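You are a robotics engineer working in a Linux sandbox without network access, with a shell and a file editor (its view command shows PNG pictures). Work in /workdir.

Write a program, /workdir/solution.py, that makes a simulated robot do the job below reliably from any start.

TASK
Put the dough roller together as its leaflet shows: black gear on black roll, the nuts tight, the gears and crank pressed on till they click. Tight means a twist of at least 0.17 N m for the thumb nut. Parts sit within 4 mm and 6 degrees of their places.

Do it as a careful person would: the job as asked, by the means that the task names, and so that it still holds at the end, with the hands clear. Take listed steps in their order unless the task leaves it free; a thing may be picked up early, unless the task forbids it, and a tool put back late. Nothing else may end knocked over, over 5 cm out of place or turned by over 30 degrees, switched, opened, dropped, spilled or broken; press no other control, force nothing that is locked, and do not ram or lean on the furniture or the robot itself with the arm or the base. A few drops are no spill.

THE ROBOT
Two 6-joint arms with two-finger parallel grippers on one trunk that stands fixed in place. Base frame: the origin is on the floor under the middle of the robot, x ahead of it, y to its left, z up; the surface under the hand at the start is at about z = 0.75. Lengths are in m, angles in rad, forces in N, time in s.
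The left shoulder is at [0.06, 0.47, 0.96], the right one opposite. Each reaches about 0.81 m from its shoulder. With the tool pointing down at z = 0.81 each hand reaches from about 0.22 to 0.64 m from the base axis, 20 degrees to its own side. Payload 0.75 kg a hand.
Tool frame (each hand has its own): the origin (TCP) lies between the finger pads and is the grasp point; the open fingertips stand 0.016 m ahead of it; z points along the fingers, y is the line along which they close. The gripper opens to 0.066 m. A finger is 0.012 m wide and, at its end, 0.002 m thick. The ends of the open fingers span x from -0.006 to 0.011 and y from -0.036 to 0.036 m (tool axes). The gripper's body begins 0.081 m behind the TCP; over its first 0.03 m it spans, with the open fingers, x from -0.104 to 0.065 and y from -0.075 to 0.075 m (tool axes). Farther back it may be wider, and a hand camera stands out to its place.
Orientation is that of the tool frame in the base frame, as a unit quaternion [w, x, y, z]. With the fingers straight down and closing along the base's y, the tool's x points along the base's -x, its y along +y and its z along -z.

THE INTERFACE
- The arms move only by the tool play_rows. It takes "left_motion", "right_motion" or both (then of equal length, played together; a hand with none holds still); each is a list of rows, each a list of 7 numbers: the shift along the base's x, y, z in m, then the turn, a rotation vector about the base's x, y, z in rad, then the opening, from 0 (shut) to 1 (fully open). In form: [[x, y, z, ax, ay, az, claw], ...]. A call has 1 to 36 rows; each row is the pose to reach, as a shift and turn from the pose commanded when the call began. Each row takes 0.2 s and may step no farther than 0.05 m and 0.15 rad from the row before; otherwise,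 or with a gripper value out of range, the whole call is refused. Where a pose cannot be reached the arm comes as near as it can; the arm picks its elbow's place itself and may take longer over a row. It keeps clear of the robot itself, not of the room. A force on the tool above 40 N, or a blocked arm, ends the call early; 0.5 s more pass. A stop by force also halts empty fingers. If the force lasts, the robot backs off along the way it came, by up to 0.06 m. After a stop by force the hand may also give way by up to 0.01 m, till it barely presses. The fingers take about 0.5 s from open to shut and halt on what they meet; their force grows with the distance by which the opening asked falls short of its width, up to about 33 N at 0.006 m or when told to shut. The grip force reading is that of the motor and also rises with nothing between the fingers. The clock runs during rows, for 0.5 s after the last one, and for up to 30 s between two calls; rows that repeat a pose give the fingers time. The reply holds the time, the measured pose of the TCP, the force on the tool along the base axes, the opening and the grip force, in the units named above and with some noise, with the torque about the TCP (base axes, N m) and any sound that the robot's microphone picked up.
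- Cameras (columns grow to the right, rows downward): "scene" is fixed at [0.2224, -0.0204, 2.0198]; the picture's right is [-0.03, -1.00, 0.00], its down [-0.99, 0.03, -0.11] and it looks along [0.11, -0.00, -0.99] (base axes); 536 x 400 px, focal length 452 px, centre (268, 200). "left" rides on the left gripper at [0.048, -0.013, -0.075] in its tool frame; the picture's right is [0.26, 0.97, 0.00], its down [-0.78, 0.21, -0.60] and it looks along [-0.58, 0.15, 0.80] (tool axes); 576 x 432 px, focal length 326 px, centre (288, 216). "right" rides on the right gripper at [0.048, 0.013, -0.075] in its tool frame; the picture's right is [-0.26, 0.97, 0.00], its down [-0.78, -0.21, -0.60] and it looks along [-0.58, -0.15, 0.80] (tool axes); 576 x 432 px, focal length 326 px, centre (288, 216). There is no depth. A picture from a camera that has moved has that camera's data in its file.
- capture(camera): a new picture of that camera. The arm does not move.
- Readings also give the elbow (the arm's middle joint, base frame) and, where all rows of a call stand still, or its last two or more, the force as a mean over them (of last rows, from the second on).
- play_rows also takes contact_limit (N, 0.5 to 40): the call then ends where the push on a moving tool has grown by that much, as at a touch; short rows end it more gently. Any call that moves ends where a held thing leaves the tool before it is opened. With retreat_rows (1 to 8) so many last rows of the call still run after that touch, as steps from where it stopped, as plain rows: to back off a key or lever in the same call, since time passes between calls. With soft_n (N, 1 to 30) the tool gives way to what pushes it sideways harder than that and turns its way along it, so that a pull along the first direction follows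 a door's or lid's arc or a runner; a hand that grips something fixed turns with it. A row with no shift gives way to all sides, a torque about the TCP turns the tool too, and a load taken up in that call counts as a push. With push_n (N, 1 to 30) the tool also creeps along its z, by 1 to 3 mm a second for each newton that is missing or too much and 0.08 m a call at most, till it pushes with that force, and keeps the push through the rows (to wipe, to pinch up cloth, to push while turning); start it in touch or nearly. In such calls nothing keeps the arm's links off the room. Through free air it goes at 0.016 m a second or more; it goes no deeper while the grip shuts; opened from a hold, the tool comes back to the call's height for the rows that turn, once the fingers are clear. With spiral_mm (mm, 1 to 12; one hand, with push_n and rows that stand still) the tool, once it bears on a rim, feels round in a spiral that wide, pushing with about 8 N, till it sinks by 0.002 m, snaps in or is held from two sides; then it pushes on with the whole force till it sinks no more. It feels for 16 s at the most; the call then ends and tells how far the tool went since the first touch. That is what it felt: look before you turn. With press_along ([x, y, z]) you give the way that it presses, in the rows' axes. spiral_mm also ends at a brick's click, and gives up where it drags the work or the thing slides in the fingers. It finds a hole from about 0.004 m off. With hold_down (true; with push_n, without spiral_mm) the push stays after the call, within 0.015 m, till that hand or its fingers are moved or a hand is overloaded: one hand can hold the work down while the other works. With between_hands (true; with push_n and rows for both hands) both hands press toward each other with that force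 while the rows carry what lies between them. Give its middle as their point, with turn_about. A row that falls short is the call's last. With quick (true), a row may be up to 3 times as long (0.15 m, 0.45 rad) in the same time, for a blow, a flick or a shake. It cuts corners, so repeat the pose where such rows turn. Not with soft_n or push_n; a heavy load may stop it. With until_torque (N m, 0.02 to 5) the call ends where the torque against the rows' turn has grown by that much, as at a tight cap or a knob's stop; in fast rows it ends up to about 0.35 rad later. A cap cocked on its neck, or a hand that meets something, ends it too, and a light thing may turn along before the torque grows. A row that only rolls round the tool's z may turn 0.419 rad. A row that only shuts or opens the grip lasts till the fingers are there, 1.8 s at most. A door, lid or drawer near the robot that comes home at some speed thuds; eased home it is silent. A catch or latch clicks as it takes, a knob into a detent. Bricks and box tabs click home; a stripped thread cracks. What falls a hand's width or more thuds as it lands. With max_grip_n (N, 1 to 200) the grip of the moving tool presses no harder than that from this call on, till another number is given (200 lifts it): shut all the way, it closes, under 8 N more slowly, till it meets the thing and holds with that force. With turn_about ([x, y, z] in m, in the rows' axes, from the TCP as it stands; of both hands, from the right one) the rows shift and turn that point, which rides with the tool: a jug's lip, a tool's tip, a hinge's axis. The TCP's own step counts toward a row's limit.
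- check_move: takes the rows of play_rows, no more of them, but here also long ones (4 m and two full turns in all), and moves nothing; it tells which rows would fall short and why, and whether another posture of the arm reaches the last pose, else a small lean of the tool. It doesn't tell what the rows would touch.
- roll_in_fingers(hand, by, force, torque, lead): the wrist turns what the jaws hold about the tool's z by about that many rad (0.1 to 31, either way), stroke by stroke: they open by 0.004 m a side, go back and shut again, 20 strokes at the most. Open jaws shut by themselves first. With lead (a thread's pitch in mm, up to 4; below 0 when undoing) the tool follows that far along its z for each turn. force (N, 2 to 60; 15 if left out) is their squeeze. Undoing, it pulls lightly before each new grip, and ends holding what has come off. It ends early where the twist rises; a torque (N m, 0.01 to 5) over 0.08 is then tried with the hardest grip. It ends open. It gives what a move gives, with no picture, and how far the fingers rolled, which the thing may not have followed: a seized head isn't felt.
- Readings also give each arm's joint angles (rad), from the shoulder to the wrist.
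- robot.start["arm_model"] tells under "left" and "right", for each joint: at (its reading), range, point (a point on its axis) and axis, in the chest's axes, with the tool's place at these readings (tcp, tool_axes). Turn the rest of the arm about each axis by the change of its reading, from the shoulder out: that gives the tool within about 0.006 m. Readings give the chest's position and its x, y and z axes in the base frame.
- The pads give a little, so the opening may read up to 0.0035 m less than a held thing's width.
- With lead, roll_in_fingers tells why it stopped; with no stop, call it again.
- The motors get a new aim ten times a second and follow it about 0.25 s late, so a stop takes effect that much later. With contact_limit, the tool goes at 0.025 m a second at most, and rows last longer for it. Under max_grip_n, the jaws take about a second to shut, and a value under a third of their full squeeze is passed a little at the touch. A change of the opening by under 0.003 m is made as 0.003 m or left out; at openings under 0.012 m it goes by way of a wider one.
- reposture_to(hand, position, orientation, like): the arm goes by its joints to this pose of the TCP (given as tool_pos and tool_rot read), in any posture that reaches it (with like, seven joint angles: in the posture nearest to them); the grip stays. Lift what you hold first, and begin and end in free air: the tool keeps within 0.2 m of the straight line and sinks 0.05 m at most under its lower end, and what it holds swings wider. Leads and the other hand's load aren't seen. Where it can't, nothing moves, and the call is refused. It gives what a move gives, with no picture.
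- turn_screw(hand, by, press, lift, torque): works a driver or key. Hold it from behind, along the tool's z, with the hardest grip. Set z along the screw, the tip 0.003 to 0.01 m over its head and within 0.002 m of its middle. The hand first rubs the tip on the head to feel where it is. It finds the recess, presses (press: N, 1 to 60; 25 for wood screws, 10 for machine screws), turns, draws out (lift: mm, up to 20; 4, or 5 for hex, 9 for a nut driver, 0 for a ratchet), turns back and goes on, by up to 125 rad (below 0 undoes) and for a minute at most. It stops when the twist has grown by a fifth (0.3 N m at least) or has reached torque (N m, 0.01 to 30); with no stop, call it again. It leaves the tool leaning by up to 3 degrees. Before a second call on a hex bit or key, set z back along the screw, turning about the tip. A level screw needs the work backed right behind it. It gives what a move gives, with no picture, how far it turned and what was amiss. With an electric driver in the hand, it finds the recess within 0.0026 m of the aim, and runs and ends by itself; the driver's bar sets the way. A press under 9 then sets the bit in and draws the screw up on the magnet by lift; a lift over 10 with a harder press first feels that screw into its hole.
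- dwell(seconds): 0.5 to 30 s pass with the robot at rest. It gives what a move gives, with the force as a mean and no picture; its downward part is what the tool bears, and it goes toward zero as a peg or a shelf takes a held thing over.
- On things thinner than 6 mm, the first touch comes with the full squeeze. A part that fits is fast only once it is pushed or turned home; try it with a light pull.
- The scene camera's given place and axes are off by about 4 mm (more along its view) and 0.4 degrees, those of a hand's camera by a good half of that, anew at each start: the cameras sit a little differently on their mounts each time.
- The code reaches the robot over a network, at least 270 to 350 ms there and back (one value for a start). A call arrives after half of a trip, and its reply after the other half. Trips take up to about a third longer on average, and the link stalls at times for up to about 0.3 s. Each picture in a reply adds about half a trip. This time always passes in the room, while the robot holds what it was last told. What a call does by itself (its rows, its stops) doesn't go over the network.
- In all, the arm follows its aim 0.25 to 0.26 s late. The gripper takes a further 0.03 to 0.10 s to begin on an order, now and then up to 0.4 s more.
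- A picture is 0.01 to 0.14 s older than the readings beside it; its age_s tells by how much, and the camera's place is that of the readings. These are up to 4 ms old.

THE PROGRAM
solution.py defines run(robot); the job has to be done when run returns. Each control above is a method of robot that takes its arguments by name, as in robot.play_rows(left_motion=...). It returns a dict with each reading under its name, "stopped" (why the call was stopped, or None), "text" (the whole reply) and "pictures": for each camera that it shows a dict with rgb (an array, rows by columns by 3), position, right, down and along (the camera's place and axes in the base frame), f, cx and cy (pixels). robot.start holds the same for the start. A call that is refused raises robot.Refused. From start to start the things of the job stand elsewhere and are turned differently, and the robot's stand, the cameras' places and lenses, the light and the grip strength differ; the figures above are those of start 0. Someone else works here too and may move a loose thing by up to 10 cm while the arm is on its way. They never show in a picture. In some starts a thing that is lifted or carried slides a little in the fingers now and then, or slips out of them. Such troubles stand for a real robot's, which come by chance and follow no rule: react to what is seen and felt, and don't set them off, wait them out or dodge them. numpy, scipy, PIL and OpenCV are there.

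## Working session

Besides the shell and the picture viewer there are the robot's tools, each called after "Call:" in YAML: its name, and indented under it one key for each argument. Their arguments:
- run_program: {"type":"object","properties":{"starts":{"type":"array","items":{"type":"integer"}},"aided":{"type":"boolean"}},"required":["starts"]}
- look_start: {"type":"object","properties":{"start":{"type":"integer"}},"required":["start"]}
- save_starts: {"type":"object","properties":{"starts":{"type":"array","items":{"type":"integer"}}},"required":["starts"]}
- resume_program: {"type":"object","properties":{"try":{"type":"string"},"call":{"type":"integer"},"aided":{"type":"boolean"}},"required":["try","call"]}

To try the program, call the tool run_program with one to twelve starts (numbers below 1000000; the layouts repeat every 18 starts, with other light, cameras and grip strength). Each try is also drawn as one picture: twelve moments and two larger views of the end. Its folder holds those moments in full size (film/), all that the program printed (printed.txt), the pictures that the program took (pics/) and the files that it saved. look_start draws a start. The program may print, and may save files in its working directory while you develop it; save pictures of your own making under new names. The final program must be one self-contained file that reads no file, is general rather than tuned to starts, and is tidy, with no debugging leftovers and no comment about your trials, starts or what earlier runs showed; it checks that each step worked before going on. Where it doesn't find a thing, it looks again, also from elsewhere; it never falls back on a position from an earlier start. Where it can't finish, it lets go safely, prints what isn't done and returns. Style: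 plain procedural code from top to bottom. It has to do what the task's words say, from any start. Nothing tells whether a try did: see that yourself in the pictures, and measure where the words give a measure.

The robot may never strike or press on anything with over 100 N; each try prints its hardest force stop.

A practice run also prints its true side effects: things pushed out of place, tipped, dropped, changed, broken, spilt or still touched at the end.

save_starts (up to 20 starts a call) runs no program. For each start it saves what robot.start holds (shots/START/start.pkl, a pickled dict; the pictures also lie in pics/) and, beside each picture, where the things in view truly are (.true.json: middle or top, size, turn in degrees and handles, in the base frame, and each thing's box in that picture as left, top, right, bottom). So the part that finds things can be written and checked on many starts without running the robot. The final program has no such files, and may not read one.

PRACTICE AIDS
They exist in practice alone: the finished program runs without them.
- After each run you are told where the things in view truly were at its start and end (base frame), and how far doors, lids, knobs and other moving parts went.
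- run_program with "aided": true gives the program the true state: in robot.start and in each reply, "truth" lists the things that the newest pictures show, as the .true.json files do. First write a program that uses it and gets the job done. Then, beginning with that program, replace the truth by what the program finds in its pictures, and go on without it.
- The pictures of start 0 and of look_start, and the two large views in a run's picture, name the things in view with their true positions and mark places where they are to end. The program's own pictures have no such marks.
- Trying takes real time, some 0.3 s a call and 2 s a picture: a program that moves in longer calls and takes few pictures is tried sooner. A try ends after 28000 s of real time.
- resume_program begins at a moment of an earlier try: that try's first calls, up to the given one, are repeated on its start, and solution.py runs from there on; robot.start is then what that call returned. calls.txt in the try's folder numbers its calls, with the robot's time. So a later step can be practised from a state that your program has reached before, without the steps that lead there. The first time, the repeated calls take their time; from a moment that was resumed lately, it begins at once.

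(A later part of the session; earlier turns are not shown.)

```bash
cd /workdir && cat src/20_parts.py src/40_vision.py
```

```text
# ---------------------------------------------------------------- what the things look like
# All parts are drawn in the frame's axes: x along the rolls toward the gears, y toward the idler roll, z up.

TABLE_Z = 0.75
BOARD_Z = 0.758
KINDS = {}
TABLE = dict(near=0.2, right=-0.56, depth=0.8, length=1.2)


def define(name, solids, colours, spacing, holes=(), rests=(EZ,), tilts=(), yaw_step=10, round_about=None, twofold=False):
    """rests: which way is up when the thing lies still; tilts: by how many degrees it may lean from there."""
    KINDS[name] = dict(make_shape(solids, spacing, holes, colours), name=name, rests=unit(rests), tilts=tilts,
                       yaw_step=yaw_step, round_about=round_about, twofold=twofold, probes={},
                       tint=colours if isinstance(colours, str) else colours[0])


def define_frame():
    teal = [box(-125, 125, -75, 75, 0.5, 11.5), box(116.2, 119.3, -30, 30, 12, 18),
            prism(0, [(-35, 12), (35, 12), (35, 19), (32.4, 26), (-32.4, 26), (-35, 19)], 86.7, 111)]
    teal += mirrored([box(62.2, 78, -55, 55, 12, 66), box(49, 52.6, -50, 50, 12, 16)], 0)
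    teal += mirrored([box(-40, 40, 63.4, 67, 12, 15), box(-108, -78, 34, 39, 12, 24)], 1)
    teal += mirrored([prism(0, [(30.2, 66), (55, 66), (55, 92), (31.9, 92), (30.2, 90.3)], 62.2, 78),
                      box(56, 62.2, 40.2, 52.1, 56.4, 86), box(49.3, 56, 43.7, 48.5, 56.4, 60.5),
                      prism(0, [(40.2, 56.4), (43.7, 56.4), (43.7, 85), (41.7, 88), (40.2, 88)], 49.3, 56),
                      prism(0, [(52.1, 56.4), (48.5, 56.4), (48.5, 85), (50.6, 88), (52.1, 88)], 49.3, 56)], 0, 1)
    studs = mirrored([rod(2, 3, 92, 113.7, (70.1, 44.1), sides=12)], 0, 1)
    define('frame', teal + studs, ['teal'] * len(teal) + ['steel'] * 4, 3.5, yaw_step=4)


def define_parts():
    def ring(inset):
        return np.array([(1, -1), (1, 1), (-1, 1), (-1, -1)]) * (47 - inset, 62 - inset)
    walls = [prism(2, np.vstack([ring(3.8)[[k - 1, k]], ring(4.6)[[k, k - 1]]]), 1, 17, np.vstack([ring(0.8)[[k - 1, k]], ring(1.6)[[k, k - 1]]]))
             for k in range(4)]
    rims = mirrored([rod(0, 1, -45, 45, (61, 17), sides=12)], 1) + mirrored([rod(1, 1, -60, 60, (46, 17), sides=12)], 0)
    define('tray', [prism(2, ring(3.8), 0, 1)] + walls + rims, 'steel', 3, tilts=(8, 16), yaw_step=6, twofold=True)

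    lugs = [prism(0, [(-10.1, 13), (10.1, 13), (10.1, 24.7), (8.8, 26), (-8.8, 26), (-10.1, 24.7)], -11.5, 11.5)]
    lugs += mirrored([prism(0, [(21, 13), (29.6, 13), (29.6, 26), (22.3, 26), (21, 24.7)], -11.5, 11.5)], 1)
    define('block', [box(-11.5, 11.5, -29.6, 29.6, 0, 13)] + lugs + mirrored([box(8.6, 11.5, 29.6, 35, 0, 26)], 0, 1),
           'yellow', 1.5, rests=(EZ, EX, -EZ), tilts=(13, 26), twofold=True)

    for name, colour, end in (('drive roll', 'steel', 137.5), ('idler roll', 'black', 109.5)):
        define(name, [rod(0, 15, -56, 56), rod(0, 5, -81.7, end - 1.3), rod(0, 7.3, 84.5, 87), rod(0, 5, end - 1.3, end, end_radius=3.7),
                      rod(0, 5, -81.7, -83, end_radius=3.7)], [colour] + ['steel'] * 4, 2.5, tilts=(8,), yaw_step=4, round_about=EX)

    define('bar', [box(-8, 8, -55, 55, 0, 8), box(-6, 6, -20, 20, 8, 20)], 'teal', 1.5, rests=(EZ, EX, -EZ), tilts=(10, 20),
           holes=[(2, 3.5, z, (0, y), facing) for y in (-44.1, 44.1) for z, facing in ((0, -1), (8, 1))], yaw_step=7.5, twofold=True)

    define('nut', [rod(2, 11.9, 5, 17, sides=8), rod(2, 8, 0, 5)], 'black', 1, holes=[(2, 3.3, 17, (0, 0), 1), (2, 3.3, 0, (0, 0), -1)],
           rests=(EZ, EX, -EZ, (5, 0, 4.2)), tilts=(20,), yaw_step=15, round_about=EZ)

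    for colour, radius in (('white', 17.45), ('black', 17.2)):
        define(colour + ' gear', [rod(0, radius, 0, 12), rod(0, radius - 6.95, 12, 24.2)], colour, 1.2, rests=(EZ, EX, -EX), tilts=(20,),
               holes=[(0, 5.2, 24.2, (0, 0), 1), (0, 5.2, 0, (0, 0), -1)], round_about=EX)

    cover = [box(-15.7, 15.7, -39, 39, 94, 96.5), box(-9, 11, -5.7, 5.7, 96.5, 113), box(13.2, 15.7, -36.5, -23.3, 0, 94),
             box(13.2, 15.7, -8.2, 36.5, 0, 94), box(13.2, 15.7, -23.3, -8.2, 79.5, 94)]
    define('cover', cover + mirrored([box(-15.7, 15.7, 36.5, 39, 0, 94)], 1), 'red', 2.5, rests=(EZ, EX, -EX, EY, -EY), tilts=(12,))

    define('crank', [rod(0, 9.6, 10.5, 54, (0, -52)), rod(0, 9.9, 0, 20.5), box(5, 9.5, -7, 7, -58, 0)], ['black', 'steel', 'steel'], 1.5,
           holes=[(0, 5.2, 20.5, (0, 0), 1), (0, 5.2, 0, (0, 0), -1)], rests=(EY, -EY), tilts=(12, 24))

    plate = [box(-55, 55, -1.9, 1.9, 0, 28.6)]
    define('guard', plate + [box(-50, 50, -1.9, 1.9, 28.6, 52), box(-50, 50, -1.9, 26, 52, 56)], 'yellow', 2.5,
           rests=((0, -52, 24), EY, -EZ, EZ), tilts=(12, 24))

    slope = [(-25.2, 42.7), (31.3, 72.2)]
    rails = mirrored([prism(0, slope + [(31.3, 86.4), (-25.2, 56.9)], 50.2, 52.7)], 0)
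    define('chute', plate + [box(-50, 50, -1.8, 1.8, 28.6, 56.5), prism(0, slope + [(31.3, 75.2), (-25.2, 45.7)], -50.2, 50.2)] + rails,
           'steel', 2.5, rests=((0, -72.2, 29.5), (0, 42.7, 23.4), (0, 29.5, -56.5), EZ), tilts=(12, 24))


def define_surroundings():
    racks = [box(x - 9, x + 9, y0, y1, 8, 31.6) for x in (-46.3, 45.7) for y0, y1 in ((10.7, 32.7), (37.7, 117.7), (122.7, 145.2))]
    racks += [box(x - 5.1, x + 5.1, y0, y1, 8, top) for x in (-97.2, 44.5) for y0, y1, top in
              ((-144.3, -131.5, 33.6), (-131.5, -119.7, 23.5), (-119.7, -69.5, 33.6), (-69.5, -57.7, 23.5), (-57.7, -44.9, 33.6))]
    define('rack board', [box(-118.6, 118.6, -159, 159, 0, 8)] + racks, 'wood', 4, yaw_step=2)
    cradles = [box(x, x + 12, y, y + 4, 8, 20) for x in (69, 129) for y in (-27, 13)]
    define('gear board', [box(-169.2, 169.2, -164.1, 164.1, 0, 8)] + cradles, 'wood', 5, yaw_step=2)
    define('leaflet', [prism(0, [(0, 0), (175, 0), (151, 264.5)], -211.7, 211.7)], 'white', 8, yaw_step=2)


def define_fingers():
    def section(x0, x1, y0, y1):
        return [(x0, y0), (x1, y0), (x1, y1), (x0, y1)]
    tip, waist, root = section(-1.7, 8.1, 0, 1.64), section(-20.9, 16.9, 5.4, 24.3), section(-32, 28, 6, 30)
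    define('finger', [prism(2, waist, -30, 16.6, tip), prism(2, root, -58, -30, waist)], 'black', 1.5)


define_frame()
define_parts()
define_surroundings()
define_fingers()


# ---------------------------------------------------------------- pictures

THINGS = []
CASTS = {}
SCENE_CALIBRATION = np.zeros(6)
DIRECTIONS = unit([(np.cos(2.39996 * k) * np.sqrt(1 - z * z), np.sin(2.39996 * k) * np.sqrt(1 - z * z), z)
                   for k, z in enumerate(np.linspace(-0.995, 0.995, 200))])


def project(view, points):
    """Pixels and depths of points in the base frame."""
    P = (points - view['T'][:3, 3]) @ view['T'][:3, :3]
    return P[..., :2] / np.maximum(P[..., 2:], 1e-3) * view['f'] + view['centre'], P[..., 2]


def pixels(image, uv):
    uv = np.asarray(uv, np.float32)
    grid = uv if uv.ndim == 3 else uv[None]
    return cv2.remap(image, grid, None, cv2.INTER_LINEAR).reshape(uv.shape[:-1] + image.shape[2:])


def in_sight(view, points):
    """Whether points lie in the part of the picture that the robot itself leaves free."""
    uv, depth = project(view, points)
    ij = np.clip(uv + 0.5, 0, np.array(view['free'].shape[::-1]) - 1).astype(int)
    return (view['free'][ij[..., 1], ij[..., 0]] > 0) & (depth > 0.02)


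def finger_poses(tool, width):
    """The second finger is the mirror image of the first."""
    return [tool @ np.diag([1, s, 1, 1]) @ pose((0, width / 2, 0)) for s in (1, -1)]


def paint_over(view, image, points, margin):
    """Blanks the convex outline of some points."""
    uv, depth = project(view, points)
    if np.sum(depth > 0.004) > 2:
        hull = cv2.convexHull(np.clip(uv[depth > 0.004], -5000, 5000).round().astype(np.int32))
        cv2.fillConvexPoly(image, hull, 0)
        cv2.polylines(image, [hull], True, 0, 2 * margin + 1)


def place_view(view):
    """Works out the camera's true pose and which pixels the robot itself leaves free."""
    arm = view['arm']
    view['free'] = np.pad(np.full(view['size'] - 6, 255, np.uint8), 3)
    if arm:
        tool, finger = tool_pose(arm, view['joints'][arm['hand']]), KINDS['finger']
        view['T'] = tool @ arm['mount']
        for T in finger_poses(tool, view['width']):
            for solid in range(2):
                paint_over(view, view['free'], apply(T, finger['edge'][finger['source'][:, 0] == solid]), 3)
    else:
        view['T'] = nudged(view['given'], SCENE_CALIBRATION)
    for other in ARMS.values():
        if other is not arm:
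            q = view['joints'][other['hand']]
            centres, radii = arm_balls(other, q + joint_error(other, q))
            for (u, v), depth, radius in zip(*project(view, centres), radii[:-3] if other['held'] else radii):
                if depth > radius + 0.02 and abs(u) + abs(v) < 5000:
                    cv2.circle(view['free'], (int(u), int(v)), int(1.1 * view['f'] * radius / depth), 0, -1)


def make_view(camera, picture):
    """A picture with its colour cast taken out, and where it was taken from."""
    arm = ARMS.get(camera)
    view = dict(arm=arm, f=picture['f'], centre=np.array([picture['cx'], picture['cy']]) - 0.5, given=camera_as_given(picture),
                size=np.array(picture['rgb'].shape[:2]), spread=(1.5 * MM, 0.0015), blur=1.0)
    if arm:
        view.update(width=arm['width'], spread=(0.7 * MM, 0.003))
    view['joints'] = {hand: ARMS[hand]['q'] for hand in ARMS}
    place_view(view)
    rgb = picture['rgb'].astype(np.float32) + 8
    logs = np.log(cv2.blur(rgb, (4, 4))[::4, ::4][view['free'][::4, ::4] > 0])
    tints, cast = logs - logs.mean(1, keepdims=True), CASTS.get(camera, np.zeros(3))
    for window in (0.12, 0.07) if camera in CASTS else (0.25, 0.12, 0.07):
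        grey = (norm(tints - cast) < window) & (logs.mean(1) > 4.2)
        cast = np.median(tints[grey], 0) if grey.sum() > 200 else cast
    CASTS.setdefault(camera, cast)
    view['image'] = np.clip(cv2.GaussianBlur(np.sqrt(rgb / np.exp(cast)) * 15, (0, 0), 0.7) + 0.5, 0, 255).astype(np.uint8)
    view['level'] = np.exp(np.percentile(logs.mean(1), 65))
    return view


def arm_balls(arm, q):
    """Balls that roughly fill the arm and its gripper."""
    T, P, _ = chain(arm, q)
    shares = np.linspace(0, 1, 7)[:, None]
    links = [P[..., None, a, :] * (1 - shares) + P[..., None, b, :] * shares for a, b in ((1, 2), (2, 4))]
    hand = np.array([(0, 0, -0.15, 1), (0, 0.045, -0.09, 1), (0, -0.045, -0.09, 1), (0.04, 0, -0.09, 1), (-0.065, 0, -0.125, 1),
                     (0, 0.03, -0.04, 1), (0, -0.03, -0.04, 1), (0, 0, -0.01, 1)])
    return np.concatenate(links + [hand @ np.swapaxes(T[..., :3, :], -1, -2)], -2), np.r_[[0.055] * 7, [0.045] * 12, [0.04] * 3]


def colour_share(view, samples, colour):
    """How far (0 to 1) samples of the picture show this colour."""
    def ramp(x, none, full):
        return np.clip((x - none) / (full - none), 0, 1)

    def hue_near(middle, width):
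        return ramp(np.abs((hue - middle + 180) % 360 - 180), 1.4 * width, 0.7 * width)
    rgb = np.maximum((samples.astype(np.float32).reshape(-1, 1, 3) / 15) ** 2 - 5, 1) / np.float32(view['level'])
    hue, saturation, value = np.moveaxis(cv2.cvtColor(rgb, cv2.COLOR_RGB2HSV).reshape(samples.shape), -1, 0)
    if colour == 'teal':
        return hue_near(168, 25) * ramp(saturation, 0.1, 0.25)
    if colour == 'red':
        return hue_near(2, 14) * ramp(saturation, 0.35, 0.5)
    if colour == 'yellow':
        return hue_near(44, 14) * ramp(saturation, 0.55, 0.72)
    if colour == 'wood':
        return hue_near(33, 14) * ramp(saturation, 0.15, 0.3) * ramp(saturation, 0.75, 0.6)
    if colour == 'black':
        return ramp(value, 0.7, 0.4) * ramp(saturation, 0.45, 0.3)
    if colour == 'white':
        return ramp(value, 0.7, 1.05) * ramp(saturation, 0.3, 0.18)
    return ramp(saturation, 0.3, 0.15)


def edge_strength(slope):
    return slope ** 2 / (slope ** 2 + 2.5 ** 2)


def unblocked(view, points, others):
    """Whether the camera has a free sight of each point, past the robot and past other things."""
    free, eye = in_sight(view, points), view['T'][:3, 3]
    for thing in others:
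        back, shape = inv(thing['T']), thing['shape']
        rays, towards = unit(points - eye), apply(thing['T'], shape['middle']) - eye
        near = free & (norm(np.cross(rays, towards)) < shape['radius'])
        if near.any():
            free[near] = ~hidden(shape, apply(back, points[near]), apply(back, eye))
    return free


# ---------------------------------------------------------------- searching a picture for a shape

def evenly(index, count):
    return index[np.linspace(0, len(index) - 1, count).astype(int)] if len(index) else np.zeros(count, int)


def colour_probes(shape, eye, edges, margin):
    """Points that should show the shape's main colour, and points just beside its outline that should not."""
    skin = np.flatnonzero((shape['colour'] == shape['tint']) & (np.sum(shape['normal'] * unit(eye - shape['skin']), 1) > 0.25))
    skin = shape['skin'][evenly(skin, 120)]
    edges = evenly(edges, 80)
    across = unit(np.cross(shape['tangent'][edges], eye - shape['edge'][edges])) * margin
    beside = np.vstack([shape['edge'][edges] + across, shape['edge'][edges] - across])
    far = beside + unit(beside - eye) * 2 * shape['radius']
    return skin[evenly(np.flatnonzero(~hidden(shape, skin, eye)), 40)], beside[evenly(np.flatnonzero(~hidden(shape, far, eye)), 30)]


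def probes(shape, direction):
    """What to look for from one of the set directions: 90 edge points, their ways, 40 points inside and 30 outside."""
    if direction not in shape['probes']:
        eye = shape['middle'] + DIRECTIONS[direction] * max(0.3, 3 * shape['radius'])
        index, outline = visible_edges(shape, eye)
        ways = unit(np.cross(shape['tangent'][index], DIRECTIONS[direction]))
        shares = np.cumsum((1 + outline) * norm(np.cross(shape['tangent'][index], DIRECTIONS[direction]))
                           / np.sqrt(np.sum(np.abs(ways @ ways.T) > 0.85, 1) + 5))
        edges = index[np.searchsorted(shares, (np.arange(90) + 0.5) / 90 * shares[-1])]
        inside, outside = colour_probes(shape, eye, index[outline], max(3 * MM, 0.12 * shape['radius']))
        shape['probes'][direction] = np.vstack([shape['edge'][edges], inside, outside,
                                                shape['edge'][edges] + MM * shape['tangent'][edges]]).astype(np.float32)
    return shape['probes'][direction]


def evidence_maps(view, near, size, colour):
    """The picture as the virtual camera near sees it: eight maps of edges by their direction, and one of the colour."""
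    grid = np.stack(np.meshgrid(np.arange(size), np.arange(size)), -1)
    rays = np.dstack([(grid - near['centre']) / near['f'], np.ones((size, size))])
    uv = project(view, apply(near['T'], rays))[0]
    shrink = view['f'] / near['f']
    image = pixels(cv2.GaussianBlur(view['image'], (0, 0), 0.3 * shrink) if shrink > 1.5 else view['image'], uv).astype(np.float32)
    free = cv2.erode(pixels(view['free'], uv), np.ones((3, 3))) > 200
    dx, dy = cv2.Sobel(image, -1, 1, 0) / 8, cv2.Sobel(image, -1, 0, 1) / 8
    xx, xy, yy = (dx * dx).mean(2), (dx * dy).mean(2), (dy * dy).mean(2)
    strength, angle = edge_strength(np.sqrt(np.hypot(xx - yy, 2 * xy))) * free, np.arctan2(2 * xy, xx - yy)
    maps = []
    for k in range(8):
        edges = cv2.GaussianBlur(cv2.dilate(strength * np.maximum(-np.cos(angle - k * np.pi / 4), 0) ** 2, np.ones((2, 2)), anchor=(0, 0)), (0, 0), 0.9)
        edges = cv2.blur(edges, (2, 2))
        maps.append(edges - 0.7 * cv2.blur(edges, (15, 15)) + 0.1 * ~free)
    maps.append(np.where(free, cv2.GaussianBlur(colour_share(view, image, colour), (0, 0), 0.8), 0.5))
    return np.array(maps, np.float32)


def scan(view, shape, guesses, reach, count):
    """The best of many guessed poses, each tried at all shifts across the line of sight up to reach: [(score, pose)]."""
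    eye = view['T'][:3, 3]
    middles = guesses[:, :3, :] @ np.r_[shape['middle'], 1]
    along, distance = unit(middles.mean(0) - eye), norm(middles - eye).min()
    across = unit(np.cross(view['T'][:3, 1], along))
    pixel = max(distance / view['f'], shape['radius'] / (28 if shape['radius'] < 0.1 else 60))
    shift = int(reach / pixel) + 1
    half = int(1.3 * shape['radius'] / pixel) + 4
    near = dict(T=pose(eye, np.c_[across, np.cross(along, across), along]), f=distance / pixel, centre=np.full(2, half + shift))
    maps = evidence_maps(view, near, 2 * (half + shift) + 1, shape['tint'])
    windows = np.lib.stride_tricks.sliding_window_view(maps, (2 * shift + 1,) * 2, (1, 2))
    weight = 0.3 if shape['tint'] in ('steel', 'white') else 0.6
    weights = np.r_[[1 / 90] * 90, [weight / 40] * 40, [-weight / 30] * 30].astype(np.float32)
    directions = np.argmax(np.einsum('nji,nj->ni', guesses[:, :3, :3], eye - middles) @ DIRECTIONS.T, 1)
    found = []
    for direction in np.unique(directions):
        batch = guesses[directions == direction]
        uv = project(near, probes(shape, direction) @ np.swapaxes(batch[:, :3, :3], 1, 2) + batch[:, None, :3, 3])[0]
        ways = uv[:, 160:] - uv[:, :90]
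        channels = np.c_[np.round(np.arctan2(ways[..., 1], ways[..., 0]) / (np.pi / 8)).astype(int) % 8, np.full((len(batch), 70), 8)]
        corners = np.clip(np.round(uv[:, :160]).astype(int) - shift, 0, 2 * half)
        for T, channel, corner in zip(batch, channels, corners):
            scores = weights @ windows[channel, corner[:, 1], corner[:, 0]].reshape(160, -1)
            found.append((scores.max(), T, np.array(divmod(scores.argmax(), 2 * shift + 1))[::-1] - shift))
    best = []
    for score, T, offset in sorted(found, key=lambda f: -f[0])[:40 * count]:
        T = nudged(T, np.r_[0, 0, 0, np.cross(along, unit(near['T'][:3, :3] @ np.r_[offset / near['f'], 1]))], eye)
        if len(best) < count and all(mismatch(shape, T, other) > 4 * pixel for _, other in best):
            best.append((score, T))
    return best


def aligned(shape, T, like):
    """Of the poses that look the same as T, the one nearest to like."""
    if shape['round_about'] is not None:
        a, b = like[:3, :3] @ shape['round_about'], T[:3, :3] @ shape['round_about']
        axis = np.cross(a, b)
        return pose(T[:3, 3], turn(unit(axis + 1e-9 * like[:3, 1]) * np.arctan2(norm(axis), a @ b)) @ like[:3, :3])
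    if shape['twofold'] and np.sum(T[:3, :2] * like[:3, :2]) < 0:
        return T @ np.diag([-1, -1, 1, 1])
    return T


def mismatch(shape, T, other):
    """How far the shape's corners lie apart between two poses, at the most."""
    return norm(apply(aligned(shape, T, other), shape['corners']) - apply(other, shape['corners'])).max()


# ---------------------------------------------------------------- fitting a shape's edges to pictures

def edges_in_view(view, shape, T, others):
    eye = apply(inv(T), view['T'][:3, 3])
    index, outline = visible_edges(shape, eye)
    keep = unblocked(view, apply(T, shape['edge'][index]), others)
    keep &= norm(np.cross(shape['tangent'][index], unit(eye - shape['edge'][index]))) > 0.25
    index, outline = index[keep], outline[keep]
    gap = np.median(norm(np.diff(project(view, apply(T, shape['edge'][index]))[0], axis=0))) if len(index) > 1 else 3
    pick = evenly(np.arange(len(index)), min(len(index), 500, int(len(index) * gap / 3) + 1)) if len(index) else []
    return index[pick], outline[pick]


def edge_matches(view, shape, T, index, outline, growth, reach):
    """For each edge sample: the three strongest edges across it (offset, weight), and how it moves with the pose and the outline's growth."""
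    points = apply(T, shape['edge'][index])
    uv, depth = project(view, points)
    along = unit(project(view, points + shape['tangent'][index] @ T[:3, :3].T * 1e-4)[0] - uv)
    across = along[:, ::-1] * (-1, 1)
    push = np.c_[across, -np.sum(across * (uv - view['centre']), 1) / view['f']] * (view['f'] / depth[:, None]) @ view['T'][:3, :3].T
    outward = outline * np.sign(np.sum(push * (shape['sides'][index].sum(1) @ T[:3, :3].T), 1))
    steps = np.arange(-reach - 1, reach + 1.1, 0.5)
    grid = uv[:, None] + across[:, None] * (steps + growth * outward[:, None])[..., None]
    profile = sum(pixels(view['image'], grid + k * along[:, None]).astype(np.float32) for k in (-1.5, 0, 1.5)) / 3
    slope = np.sqrt(np.mean((profile[:, 2:] - profile[:, :-2]) ** 2, 2)) * (pixels(view['free'], grid[:, 1:-1]) > 0)
    before, here, after = slope[:, :-2], slope[:, 1:-1], slope[:, 2:]
    weights = np.where((here > before) & (here >= after), edge_strength(here) * (0.3 + 0.7 * here / (here.max(1, keepdims=True) + 1e-6)), 0)
    offsets = steps[2:-2] + np.clip(0.25 * (before - after) / np.minimum(before - 2 * here + after, -1e-6), -0.5, 0.5)
    best = np.argsort(-weights, 1)[:, :3]
    return np.take_along_axis(offsets, best, 1), np.take_along_axis(weights, best, 1), np.c_[push, np.cross(points - T[:3, 3], push), outward]


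def lever(pivot, point):
    """Turns a nudge about the pivot into the same nudge about the point."""
    L = np.eye(6)
    L[:3, 3:] = np.cross(point - pivot, np.eye(3))
    return L


def camera_doubt(view, point, scale=1):
    """Covariance of a pose at this point that comes from the doubt about the camera's own pose."""
    L = lever(view['T'][:3, 3], point)
    return L @ np.diag(np.repeat(view['spread'], 3) ** 2) @ L.T * scale ** 2


def belief(spreads, R=np.eye(3)):
    """The information matrix of a pose with these spreads (three shifts, three turns) along the axes R."""
    A = np.kron(np.eye(2), R)
    return A @ np.diag(np.array(spreads, float) ** -2) @ A.T


def fit(views, shape, T, prior, reaches=(6, 4, 3, 2), others=(), doubt=1):
    """Refines a pose on the edges in some views. Each view may see it a little shifted, as its camera's pose is not exact,
    and with its outline a little grown or shrunk, as blur does that."""
    expected, n = T, len(views)
    seen, growths = [T] * n, np.zeros(n)
    links = [np.linalg.inv(camera_doubt(view, T[:3, 3], scale)) for view, scale in zip(views, np.ones(n) * doubt)]
    firmness = [(view['blur'] * max(0.35 * MM * view['f'] / norm(apply(T, shape['middle']) - view['T'][:3, 3]), 0.4)) ** -2 for view in views]
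    for step, reach in enumerate(reaches):
        if step % 2 == 0:
            samples = [edges_in_view(view, shape, S, others) for view, S in zip(views, seen)]
        matches = [edge_matches(view, shape, S, index, outline, growth, reach) if len(index) > 4 else None
                   for view, S, (index, outline), growth in zip(views, seen, samples, growths)]
        base, pull = np.zeros((n + 1, 7, n + 1, 7)), np.zeros((n + 1, 7))
        base[n, :6, n, :6], base[n, 6, n, 6], pull[n, :6] = prior + sum(links), 1, prior @ difference(expected, T)
        for k, link in enumerate(links):
            base[k, :6, k, :6], base[k, :6, n, :6], base[n, :6, k, :6], base[k, 6, k, 6] = link, -link, -link, firmness[k]
            pull[k] = np.r_[link @ difference(T, seen[k]), -firmness[k] * growths[k]]
            pull[n, :6] -= pull[k, :6]
        x = np.zeros((n + 1, 7))
        for width in np.maximum(reach * np.array([0.6, 0.45, 0.3, 0.25]), 0.7):
            H, g, informations = base.copy(), pull.copy(), np.zeros((n, 6, 6))
            for k, match in enumerate(matches):
                if match:
                    offsets, weights, J = match
                    shares = weights * np.exp(-0.5 * ((offsets - (J @ x[k])[:, None]) / width) ** 2)
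                    shares *= 0.4 / (shares.sum(1, keepdims=True) + 0.3)
                    own = J.T * shares.sum(1) @ J
                    H[k, :, k] += own
                    g[k] += J.T @ np.sum(shares * offsets, 1)
                    informations[k] = own[:6, :6] - np.outer(own[6, :6], own[6, :6]) / (own[6, 6] + firmness[k])
            x = np.linalg.solve(H.reshape(7 * n + 7, -1), g.ravel()).reshape(-1, 7)
        T, seen, growths = nudged(T, x[n, :6]), [nudged(S, move[:6]) for S, move in zip(seen, x)], growths + x[:n, 6]
    hits = [np.max(m[1] * np.exp(-0.5 * (m[0] - (m[2] @ move)[:, None]) ** 2), 1) if m else np.zeros(0) for m, move in zip(matches, x)]
    return dict(T=T, seen=seen, informations=informations, growths=growths, counts=np.array([len(h) for h in hits]),
                edges=np.array([h.mean() if len(h) else 0 for h in hits]))


def colour_fit(view, shape, T, others):
    """How much of the shape's colour lies inside its outline, and how much beside it."""
    eye = apply(inv(T), view['T'][:3, 3])
    index, outline = visible_edges(shape, eye)
    shares = []
    for points in colour_probes(shape, eye, index[outline], 3.5 * norm(eye) / view['f']):
        points = apply(T, points)
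        points = points[unblocked(view, points, others)]
        shares.append(colour_share(view, pixels(view['image'], project(view, points)[0]), shape['tint']).mean() if len(points) > 3 else 0.5)
    return shares
```

```bash
cd /workdir && cat src/70_grasps.py src/72_planning.py
```

```text
# ---------------------------------------------------------------- how the parts are held and where they go

def pinch(point, axis, width, bites=(7,), cost=0.0, slack=6, pad=2.5, towards=None, spins=range(0, 360, 15)):
    """Two facing spots on a part, in mm. bites: how far the fingertips may reach past them; slack: the room beside each open finger;
    spins: by how many degrees about the axis the fingers may point away from the direction towards."""
    axis = unit(axis)
    z = np.cross(EX if abs(axis[0]) < 0.9 else EY, axis) if towards is None else towards
    return dict(point=np.array(point) * MM, axis=axis, width=width * MM, bites=np.array(bites) * MM, cost=cost, pad=pad * MM,
                opening=np.clip(width + 2 * slack, 13, 66) * MM, turns=np.c_[np.cross(axis, z), axis, z] @ turns(1, np.radians(spins)))


def across_x(degrees):
    return np.array([0, np.cos(np.radians(degrees)), np.sin(np.radians(degrees))])


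ROLL_PINCHES = [pinch((x, 0, 0), EY, 30, (7, 4), abs(x) / 12, 4) for x in (3, -12, 18)]
GEAR_PINCHES = [pinch((19.5, 0, 0), EY, 20.7, (5, 3), 0, 4), pinch((6, 0, 0), EY, 34, (6,), 1.5, 4), pinch((12.1, 0, 0), EX, 24.2, (7,), 2)]
PINCHES = {
    'frame': [pinch((x, y, 82), EY, 24.8, (8,)) for x in (-70.1, 70.1) for y in (-42.6, 42.6)] + [pinch((x, 0, 58), EX, 15.8, (8,), 0.3) for x in (-70.1, 70.1)],
    'tray': [pinch((x, 60.5, 12), across_x(-5), 4.2, (7, 4), abs(x) / 30, 5) for x in (0, -12, 12, -28, 28)]
            + [pinch((45.5, y, 12), across_x(-5)[[1, 0, 2]], 4.2, (7, 4), abs(y) / 30, 5) for y in (0, -30, 30)],
    'block': [pinch((0, 0, 18), EX, 23, (9, 5)), pinch((0, 22, 9), EX, 23, (6,), 1.2), pinch((0, 0, 13), EZ, 26, (7,), 0.5), pinch((0, 25, 13), EZ, 26, (7,), 1.2)]
             + [pinch((x, 0, 22), EY, 59.2, (4, 2), 1.2) for x in (0, 2)],
    'drive roll': ROLL_PINCHES,
    'idler roll': ROLL_PINCHES,
    'bar': [pinch((0, 0, 15), EX, 12, (4.8, 2.5)), pinch((0, 0, 16), EY, 40, (5, 3), 0.5), pinch((3, 0, 18), EY, 40, (5, 3), 0.7), pinch((0, 0, 10), EZ, 20, (5,), 0.8), pinch((0, 32, 4), EX, 16, (3,), 1.5)],
    'nut': [pinch((0, 0, 11), EY, 24, (7, 4), 0, 5, 0), pinch((0, 0, 8.5), EZ, 17, (6,), 0.8)],
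    'white gear': GEAR_PINCHES,
    'black gear': GEAR_PINCHES,
    'cover': [pinch((1, 0, 106), EY, 11.4, (8, 4), 0.6), pinch((1, 0, 106), EX, 20, (8, 4))]
             + [pinch((-7, y, z), EY, 2.5, (6,), 1.5) for y in (-37.75, 37.75) for z in (4, 50)] + [pinch((0, y, 60), EX, 31.4, (8,), 1.5) for y in (-36, 36)]
             + [pinch((14, y, 55), EY, width, (6,), 1.2, 3) for y, width in ((-31.15, 15.7), (15.4, 47.2))],
    'crank': [pinch((15.5, 0, 0), across_x(a), 19.8, (6, 4), 0, 5) for a in range(0, 180, 15)]
             + [pinch((x, 0, -52), across_x(a), 19.2, (6,), 1.5, 5) for a in range(0, 180, 45) for x in (22, 42)] + [pinch((7.25, 0, -26), EX, 4.5, (4,), 1.5)],
    'guard': [pinch((x, 12, 54), EY, 27.9, (9,), abs(x) / 40) for x in (0, -30, 30)] + [pinch((x, 0, 36), EY, 3.8, (8,), 1) for x in (-42, 42)]
             + [pinch((x, 15, 54), EZ, 4, (5, 2), 0.5 + abs(x) / 60, 4) for x in (0, -44, 44)]
             + [pinch((x, y, z), across_x(a), width, (0, -1.2), cost + abs(x) / 30, 4, towards=across_x(a - 90), spins=(-15, 0, 15))
                for x in (0, -20, 20) for y, z, a, width, cost in ((7.35, 27.65, 78, 58, 1.5), (11.5, 27.4, 70, 60.8, 1))]
             + [pinch((49.3 * s, 18.3, 54), EZ, 4, (0,), 3, 4, 3.2, EY, (38, -38)) for s in (1, -1)],
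    'chute': [pinch((x, y, 54.2 + 0.522 * (y + 25.2)), EX, 2.5, (4.5, 2.5), abs(y) / 40) for x in (-51.45, 51.45) for y in (-15, 3, 21)]
             + [pinch((x, 0, 12), EY, 3.6, (7,), 1 + abs(x) / 60) for x in (0, -45, 45)]
             + [pinch((0, y, 44.2 + 0.522 * (y + 25.2)), across_x(117.6), 2.7, (7,), 0.5) for y in (-17, 23)]}


def twins_of(shape):
    """The turns that leave a shape looking the same."""
    if shape['round_about'] is not None:
        return poses(np.zeros(3), turns(int(shape['round_about'].argmax()), np.radians(np.arange(0, 360, 15))))
    return poses(np.zeros(3), turns(2, np.radians([0, 180] if shape['twofold'] else [0])))


def grasps_of(shape):
    """All grasps in which the gripper fits round a shape; 'tools' holds the tool's pose in the shape's axes for each twin."""
    if 'grasps' not in shape:
        shape['grasps'], points, known = [], np.vstack([shape['edge'], shape['skin'][::2]]), set()
        for spot in PINCHES[shape['name']]:
            for R in np.vstack([spot['turns'], spot['turns'] * (-1, -1, 1)]):
                for rank, bite in enumerate(spot['bites']):
                    tools = twins_of(shape) @ pose(spot['point'] - R @ (spot['pad'], 0, TIP - bite), R)
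                    keys = {tuple(np.round(tool.ravel() * 2000 + 0.123)) for tool in tools}
                    if not keys & known:
                        known |= keys
                        held = apply(inv(tools[0]), points)
                        if hand_gap(held, spot['width']).min() > -0.0007 and hand_gap(np.vstack([held, held[::3] + 0.015 * EZ]), spot['opening']).min() > 0.0012:
                            shape['grasps'].append(dict(spot, tools=tools, cost=spot['cost'] + 0.3 * rank))
    return shape['grasps']


def seat(name, place, entry, way=-EZ):
    """A part's place in the frame's axes, the way it goes in and how far before its place it first meets something (mm)."""
    return dict(name=name, T=pose(np.array(place) * MM), entry=entry * MM, way=way, thing=None, done=False)


STEPS = ([seat('tray', (0, 0, 11.5), 77)] + [seat('block', (x, 0, 66), 26) for x in (-70.1, 70.1)]
         + [seat('idler roll', (0, 15.5, 84), 20), seat('drive roll', (0, -15.5, 84), 20)] + [seat('bar', (x, 0, 92), 22) for x in (-70.1, 70.1)]
         + [seat('nut', (x, y, 100), 14) for x, y in ((70.1, 44.1), (-70.1, -44.1), (-70.1, 44.1), (70.1, -44.1))]
         + [seat('black gear', (87, 15.5, 84), 22.5, -EX), seat('white gear', (87, -15.5, 84), 50.5, -EX), seat('cover', (98.6, 0, 11.5), 106),
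            seat('crank', (117, -15.5, 84), 20.5, -EX), seat('guard', (0, -46.1, 60.5), 27.5), seat('chute', (0, 46.1, 60.5), 27.5)])
PRESSED = ('black gear', 'white gear', 'crank')
FASTENED = PRESSED + ('nut',)


def frame_pose():
    return things_named('frame')[0]['T']


# ---------------------------------------------------------------- planning who carries a part, and by way of where

HANDS = ('left', 'right')
STAND_OFF = 0.045
HOP_COST = 3.0
STANDS = {'drive roll': (), 'idler roll': (), 'white gear': (EX, -EX), 'black gear': (EX, -EX), 'block': (EZ, EX, EY), 'nut': (EZ, EX),
          'bar': (EZ, EX), 'cover': (EZ, EX, -EX), 'guard': KINDS['guard']['rests'][:1], 'chute': KINDS['chute']['rests'][:2]}


def backed(tool, distance):
    return shifted(tool, -distance * tool[:3, 2])


def posture_cost(q):
    """Postures are poor with the elbow stretched, the wrist straight or a joint near its end."""
    ends = np.minimum(q - LOW, HIGH - q)[..., 3:].min(-1)
    cost = (8 * np.maximum(0.8 - q[..., 2], 0) ** 2 + 10 * np.maximum(0.6 - np.abs(q[..., 4]), 0) ** 2 + 20 * np.maximum(0.35 - ends, 0) ** 2
            + 100 * np.maximum(q[..., 1] - HIGH[1] + 0.12, 0) ** 2 + 0.3 * (np.abs(q[..., 3]) > 1.9))
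    return np.where((q[..., 2] > 0.45) & (np.abs(q[..., 4]) > 0.22) & (ends > 0.1), cost, np.inf)


def lean_cost(tools, way):
    return 0.8 * (1 - tools[..., :3, 2] @ unit(way))


def stance(arm, tool, grasp, way, cloud, stand_off=STAND_OFF, caution=1):
    """The cost and posture of holding a part that comes or leaves along the way, with room for the open hand to come and go."""
    tools = np.array([tool, backed(tool, stand_off / 3), backed(tool, stand_off), shifted(tool, -way / 2), shifted(tool, -way)])
    gap = hand_room(tools[:1], grasp['opening'], cloud, 0.006)[0]
    if gap < 0.0008:
        return np.inf, None
    qs = postures(arm, tools)
    costs = np.where(np.abs(qs - qs[0]).max((0, 2)) < 0.8, posture_cost(qs[0]), np.inf)
    costs[~((qs[..., 2] > 0.38) & (qs[..., 4] * np.sign(qs[0, :, 4]) > 0.15)).all(0)] = np.inf
    for k in np.argsort(costs):
        if costs[k] < np.inf and arm_room(arm, qs[:, k], True).min() > 0.008:
            gap = min(gap, hand_room(tools[1:3], grasp['opening'], cloud, 0.006).min(), hand_room(tools[[0, 3, 4]], grasp['width'], cloud, 0.006).min())
            if gap > 0.0008:
                return lean_cost(tool, way) + caution * (costs[k] + 0.08 * max(5 - gap / MM, 0) ** 2), qs[0, k]
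    return np.inf, None


def site(places, way, grasps, extra=0.0, caution=1):
    """Some poses of a part, with a first, hopeful cost for each hand, grasp and twin. With caution, awkward holds cost more."""
    places, tools = np.reshape(places, (-1, 4, 4)), np.array([grasp['tools'] for grasp in grasps])
    costs = np.full((len(places), 2) + tools.shape[:2], np.inf, np.float32)
    corners = np.c_[hand_points(0.013)[[0, 1, 2, 3, 4, 5, 6, 7] + list(range(48, 84))], np.ones(44)]
    for k, T in enumerate(places):
        placed = T @ tools
        fits = (placed[..., 2, :] @ corners.T).min(-1) > TABLE_Z - 0.003
        for h, hand in enumerate(HANDS):
            near = fits & (norm(placed[..., :3, :] @ (0, 0, -0.2, 1) - ARMS[hand]['shoulder']) < 0.603)
            if near.any():
                costs[k, h][near] = caution * posture_cost(postures(ARMS[hand], placed[near])).min(1) + lean_cost(placed[near], way)
    extra = np.zeros(len(places)) + extra
    costs += extra[:, None, None, None]
    return dict(places=places, way=way, extra=extra, costs=costs, least=costs.min(3), known={}, stand_off=STAND_OFF, caution=caution, surcharge=0)


def free_spots(radius, cloud, keep_out):
    """Flat, free spots for a thing of this size: some near each arm and some that both may reach. Also how tight each is."""
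    cells = MAP[::3, ::3].reshape(-1, 3).astype(float)
    ring = cells[:, None] + np.c_[circle(radius + 0.004, sides=8), np.zeros(8)]
    floors = floor_under(ring)
    cells[:, 2] = floors[:, 0]
    freedom = np.minimum(cKDTree(np.vstack([cloud, keep_out])[:, :2]).query(cells[:, :2])[0] - radius, room_gap(cells + 0.1 * EZ) - radius)
    good = (np.ptp(floors, axis=1) == 0) & (cells[:, 2] < BOARD_Z + 0.001) & on_table(cells, radius + 0.012) & (freedom > 0.006)
    good &= room_gap(ring + 0.02 * EZ).min(1) > 0.004
    cells, tightness = cells[good], np.maximum(1 - freedom[good] / 0.05, 0)
    left, right = (norm(cells - ARMS[hand]['shoulder'] * (1, 1, 0) - cells * EZ) for hand in HANDS)
    chosen = []
    for distance, count in ((np.abs(left - 0.45), 3), (np.abs(right - 0.45), 3), (np.maximum(left, right), 4), (left + right + np.maximum(left - 0.57, 0) * 3, 2),
                            (left + right + np.maximum(right - 0.57, 0) * 3, 2)):
        merits = -distance - 0.08 * tightness ** 2
        for _ in range(count if len(cells) else 0):
            for k in chosen:
                merits[norm(cells - cells[k]) < 0.05] = -np.inf
            chosen += [merits.argmax()] * int(merits.max() > -np.inf)
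    return cells[chosen], tightness[chosen]


def staging(shape, grasps, cloud, keep_out=np.zeros((0, 3)), ups=None):
    """Poses in which a part may be put down for a while: those in which it stands firmly, or with the given directions up."""
    places, extra = [], []
    for up in STANDS.get(shape['name'], shape['rests']) if ups is None else ups:
        corners = (shape['corners'] - shape['middle']) @ upright_turn(up).T
        turning = shape['round_about'] is None or abs(up @ shape['round_about']) < 0.9
        yaws = turns(2, np.radians(np.arange(0, 180 if shape['twofold'] and up[2] > 0.9 else 360, 30 if turning else 360)))
        for spot, tightness in zip(*free_spots(norm(corners[:, :2]).max(), cloud, keep_out)):
            for R in yaws @ upright_turn(up):
                places.append(pose(spot - corners[:, 2].min() * EZ - R @ shape['middle'], R))
                extra.append(0.3 * tightness)
    return site(places, -0.04 * EZ, grasps, np.array(extra), 3)


def settle(where, k, h, g, grasps, cloud):
    """Checks the best twin of a hopeful entry in full. Returns the cost, the tool's pose and the posture once it has stood the check."""
    twin = where['costs'][k, h, g].argmin()
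    if (k, h, g, twin) in where['known']:
        return where['known'][k, h, g, twin]
    tool = where['places'][k] @ grasps[g]['tools'][twin]
    cost, q = stance(ARMS[HANDS[h]], tool, grasps[g], where['way'], nearby(cloud, tool[None, :3, 3], 0.27), where['stand_off'], where['caution'])
    where['known'][k, h, g, twin] = dict(tool=tool, q=q, T=tool @ inv(grasps[g]['tools'][0]), arm=ARMS[HANDS[h]], grasp=grasps[g], place=k)
    where['costs'][k, h, g, twin] = cost + where['extra'][k]
    where['least'][k, h, g] = where['costs'][k, h, g].min()
    return None


def cheapest_way(start, between, goal, grasps, cloud):
    """The cheapest chain of holds from the start to the goal, through up to three places between. Returns its cost and its holds."""
    own = np.array([grasp['cost'] for grasp in grasps], np.float32)
    for _ in range(3000):
        onward, resting = [goal['least'].min(0, initial=np.inf) + goal['surcharge'] + own], []
        for _ in range(3 if between and len(between['places']) else 0):
            resting.append((between['least'] + onward[-1]).min((1, 2)))
            onward.append((between['least'] + resting[-1][:, None, None]).min(0) + own + HOP_COST)
        totals = start['least'].min(0) + np.array(onward)
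        hops, h, g = np.unravel_index(totals.argmin(), totals.shape)
        if totals.min() == np.inf:
            break
        entries = [(start, start['least'][:, h, g].argmin(), h, g)]
        for level in range(hops - 1, -1, -1):
            k = (between['least'][:, h, g] + resting[level]).argmin()
            entries.append((between, k, h, g))
            h, g = np.unravel_index((between['least'][k] + onward[level]).argmin(), onward[level].shape)
            entries.append((between, k, h, g))
        entries.append((goal, goal['least'][:, h, g].argmin(), h, g))
        holds = [settle(*entry, grasps, cloud) for entry in entries]
        if all(holds):
            return totals.min(), holds
    return np.inf, None


def is_along_stud(grasp):
    return grasp['tools'][0][2, 2] < -0.99


def seat_site(thing, steps, grasps):
    """Some seats for one kind of part as a goal. The crank may go on turned about its shaft.
    A nut that is held askew can only be set on its stud, to be taken anew from above."""
    step, places = steps[0], frame_pose() @ np.array([step['T'] for step in steps])
    way = frame_pose()[:3, :3] @ step['way']
    if step['name'] == 'crank':
        angles = np.radians(np.arange(-120, 121, 15))
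        return site(places @ poses(np.zeros(3), turns(0, angles)), way * (step['entry'] + 0.015), grasps, 0.5 * np.abs(angles))
    goal = site(places, way * (step['entry'] + 0.015), grasps)
    if step['name'] == 'guard':
        goal['stand_off'] = 0.2 * STAND_OFF
    if step['name'] == 'nut':
        goal['surcharge'] = np.where([is_along_stud(grasp) for grasp in grasps], 0, np.inf if thing.get('started') else HOP_COST - 0.5)
    return goal


def plan(thing, steps, ignored=()):
    """The first carry toward one of some seats: the holds at its start and end, and the step if the end is that step's seat."""
    grasps, cloud = grasps_of(thing['shape']), obstacles(thing, *ignored)
    start, goal = site(thing['T'], way_out(thing), grasps), seat_site(thing, steps, grasps)
    cost, holds = cheapest_way(start, None, goal, grasps, cloud)
    if cost > HOP_COST + 1.5 and not thing.get('started'):
        cost, holds = cheapest_way(start, staging(thing['shape'], grasps, cloud), goal, grasps, cloud)
    if not holds:
        return dict(cost=np.inf)
    return dict(cost=cost, start=holds[0], end=holds[1], step=steps[holds[1]['place'] % len(steps)] if len(holds) == 2 else None)


def way_out(thing):
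    """The way along which a part came to where it is: back along it the part comes free. A started part is only eased."""
    way = thing.get('way', -0.045 * EZ)
    return unit(way) * (1e-4 if thing['shape']['name'] in FASTENED else 0.011) if thing.get('started') else way
```

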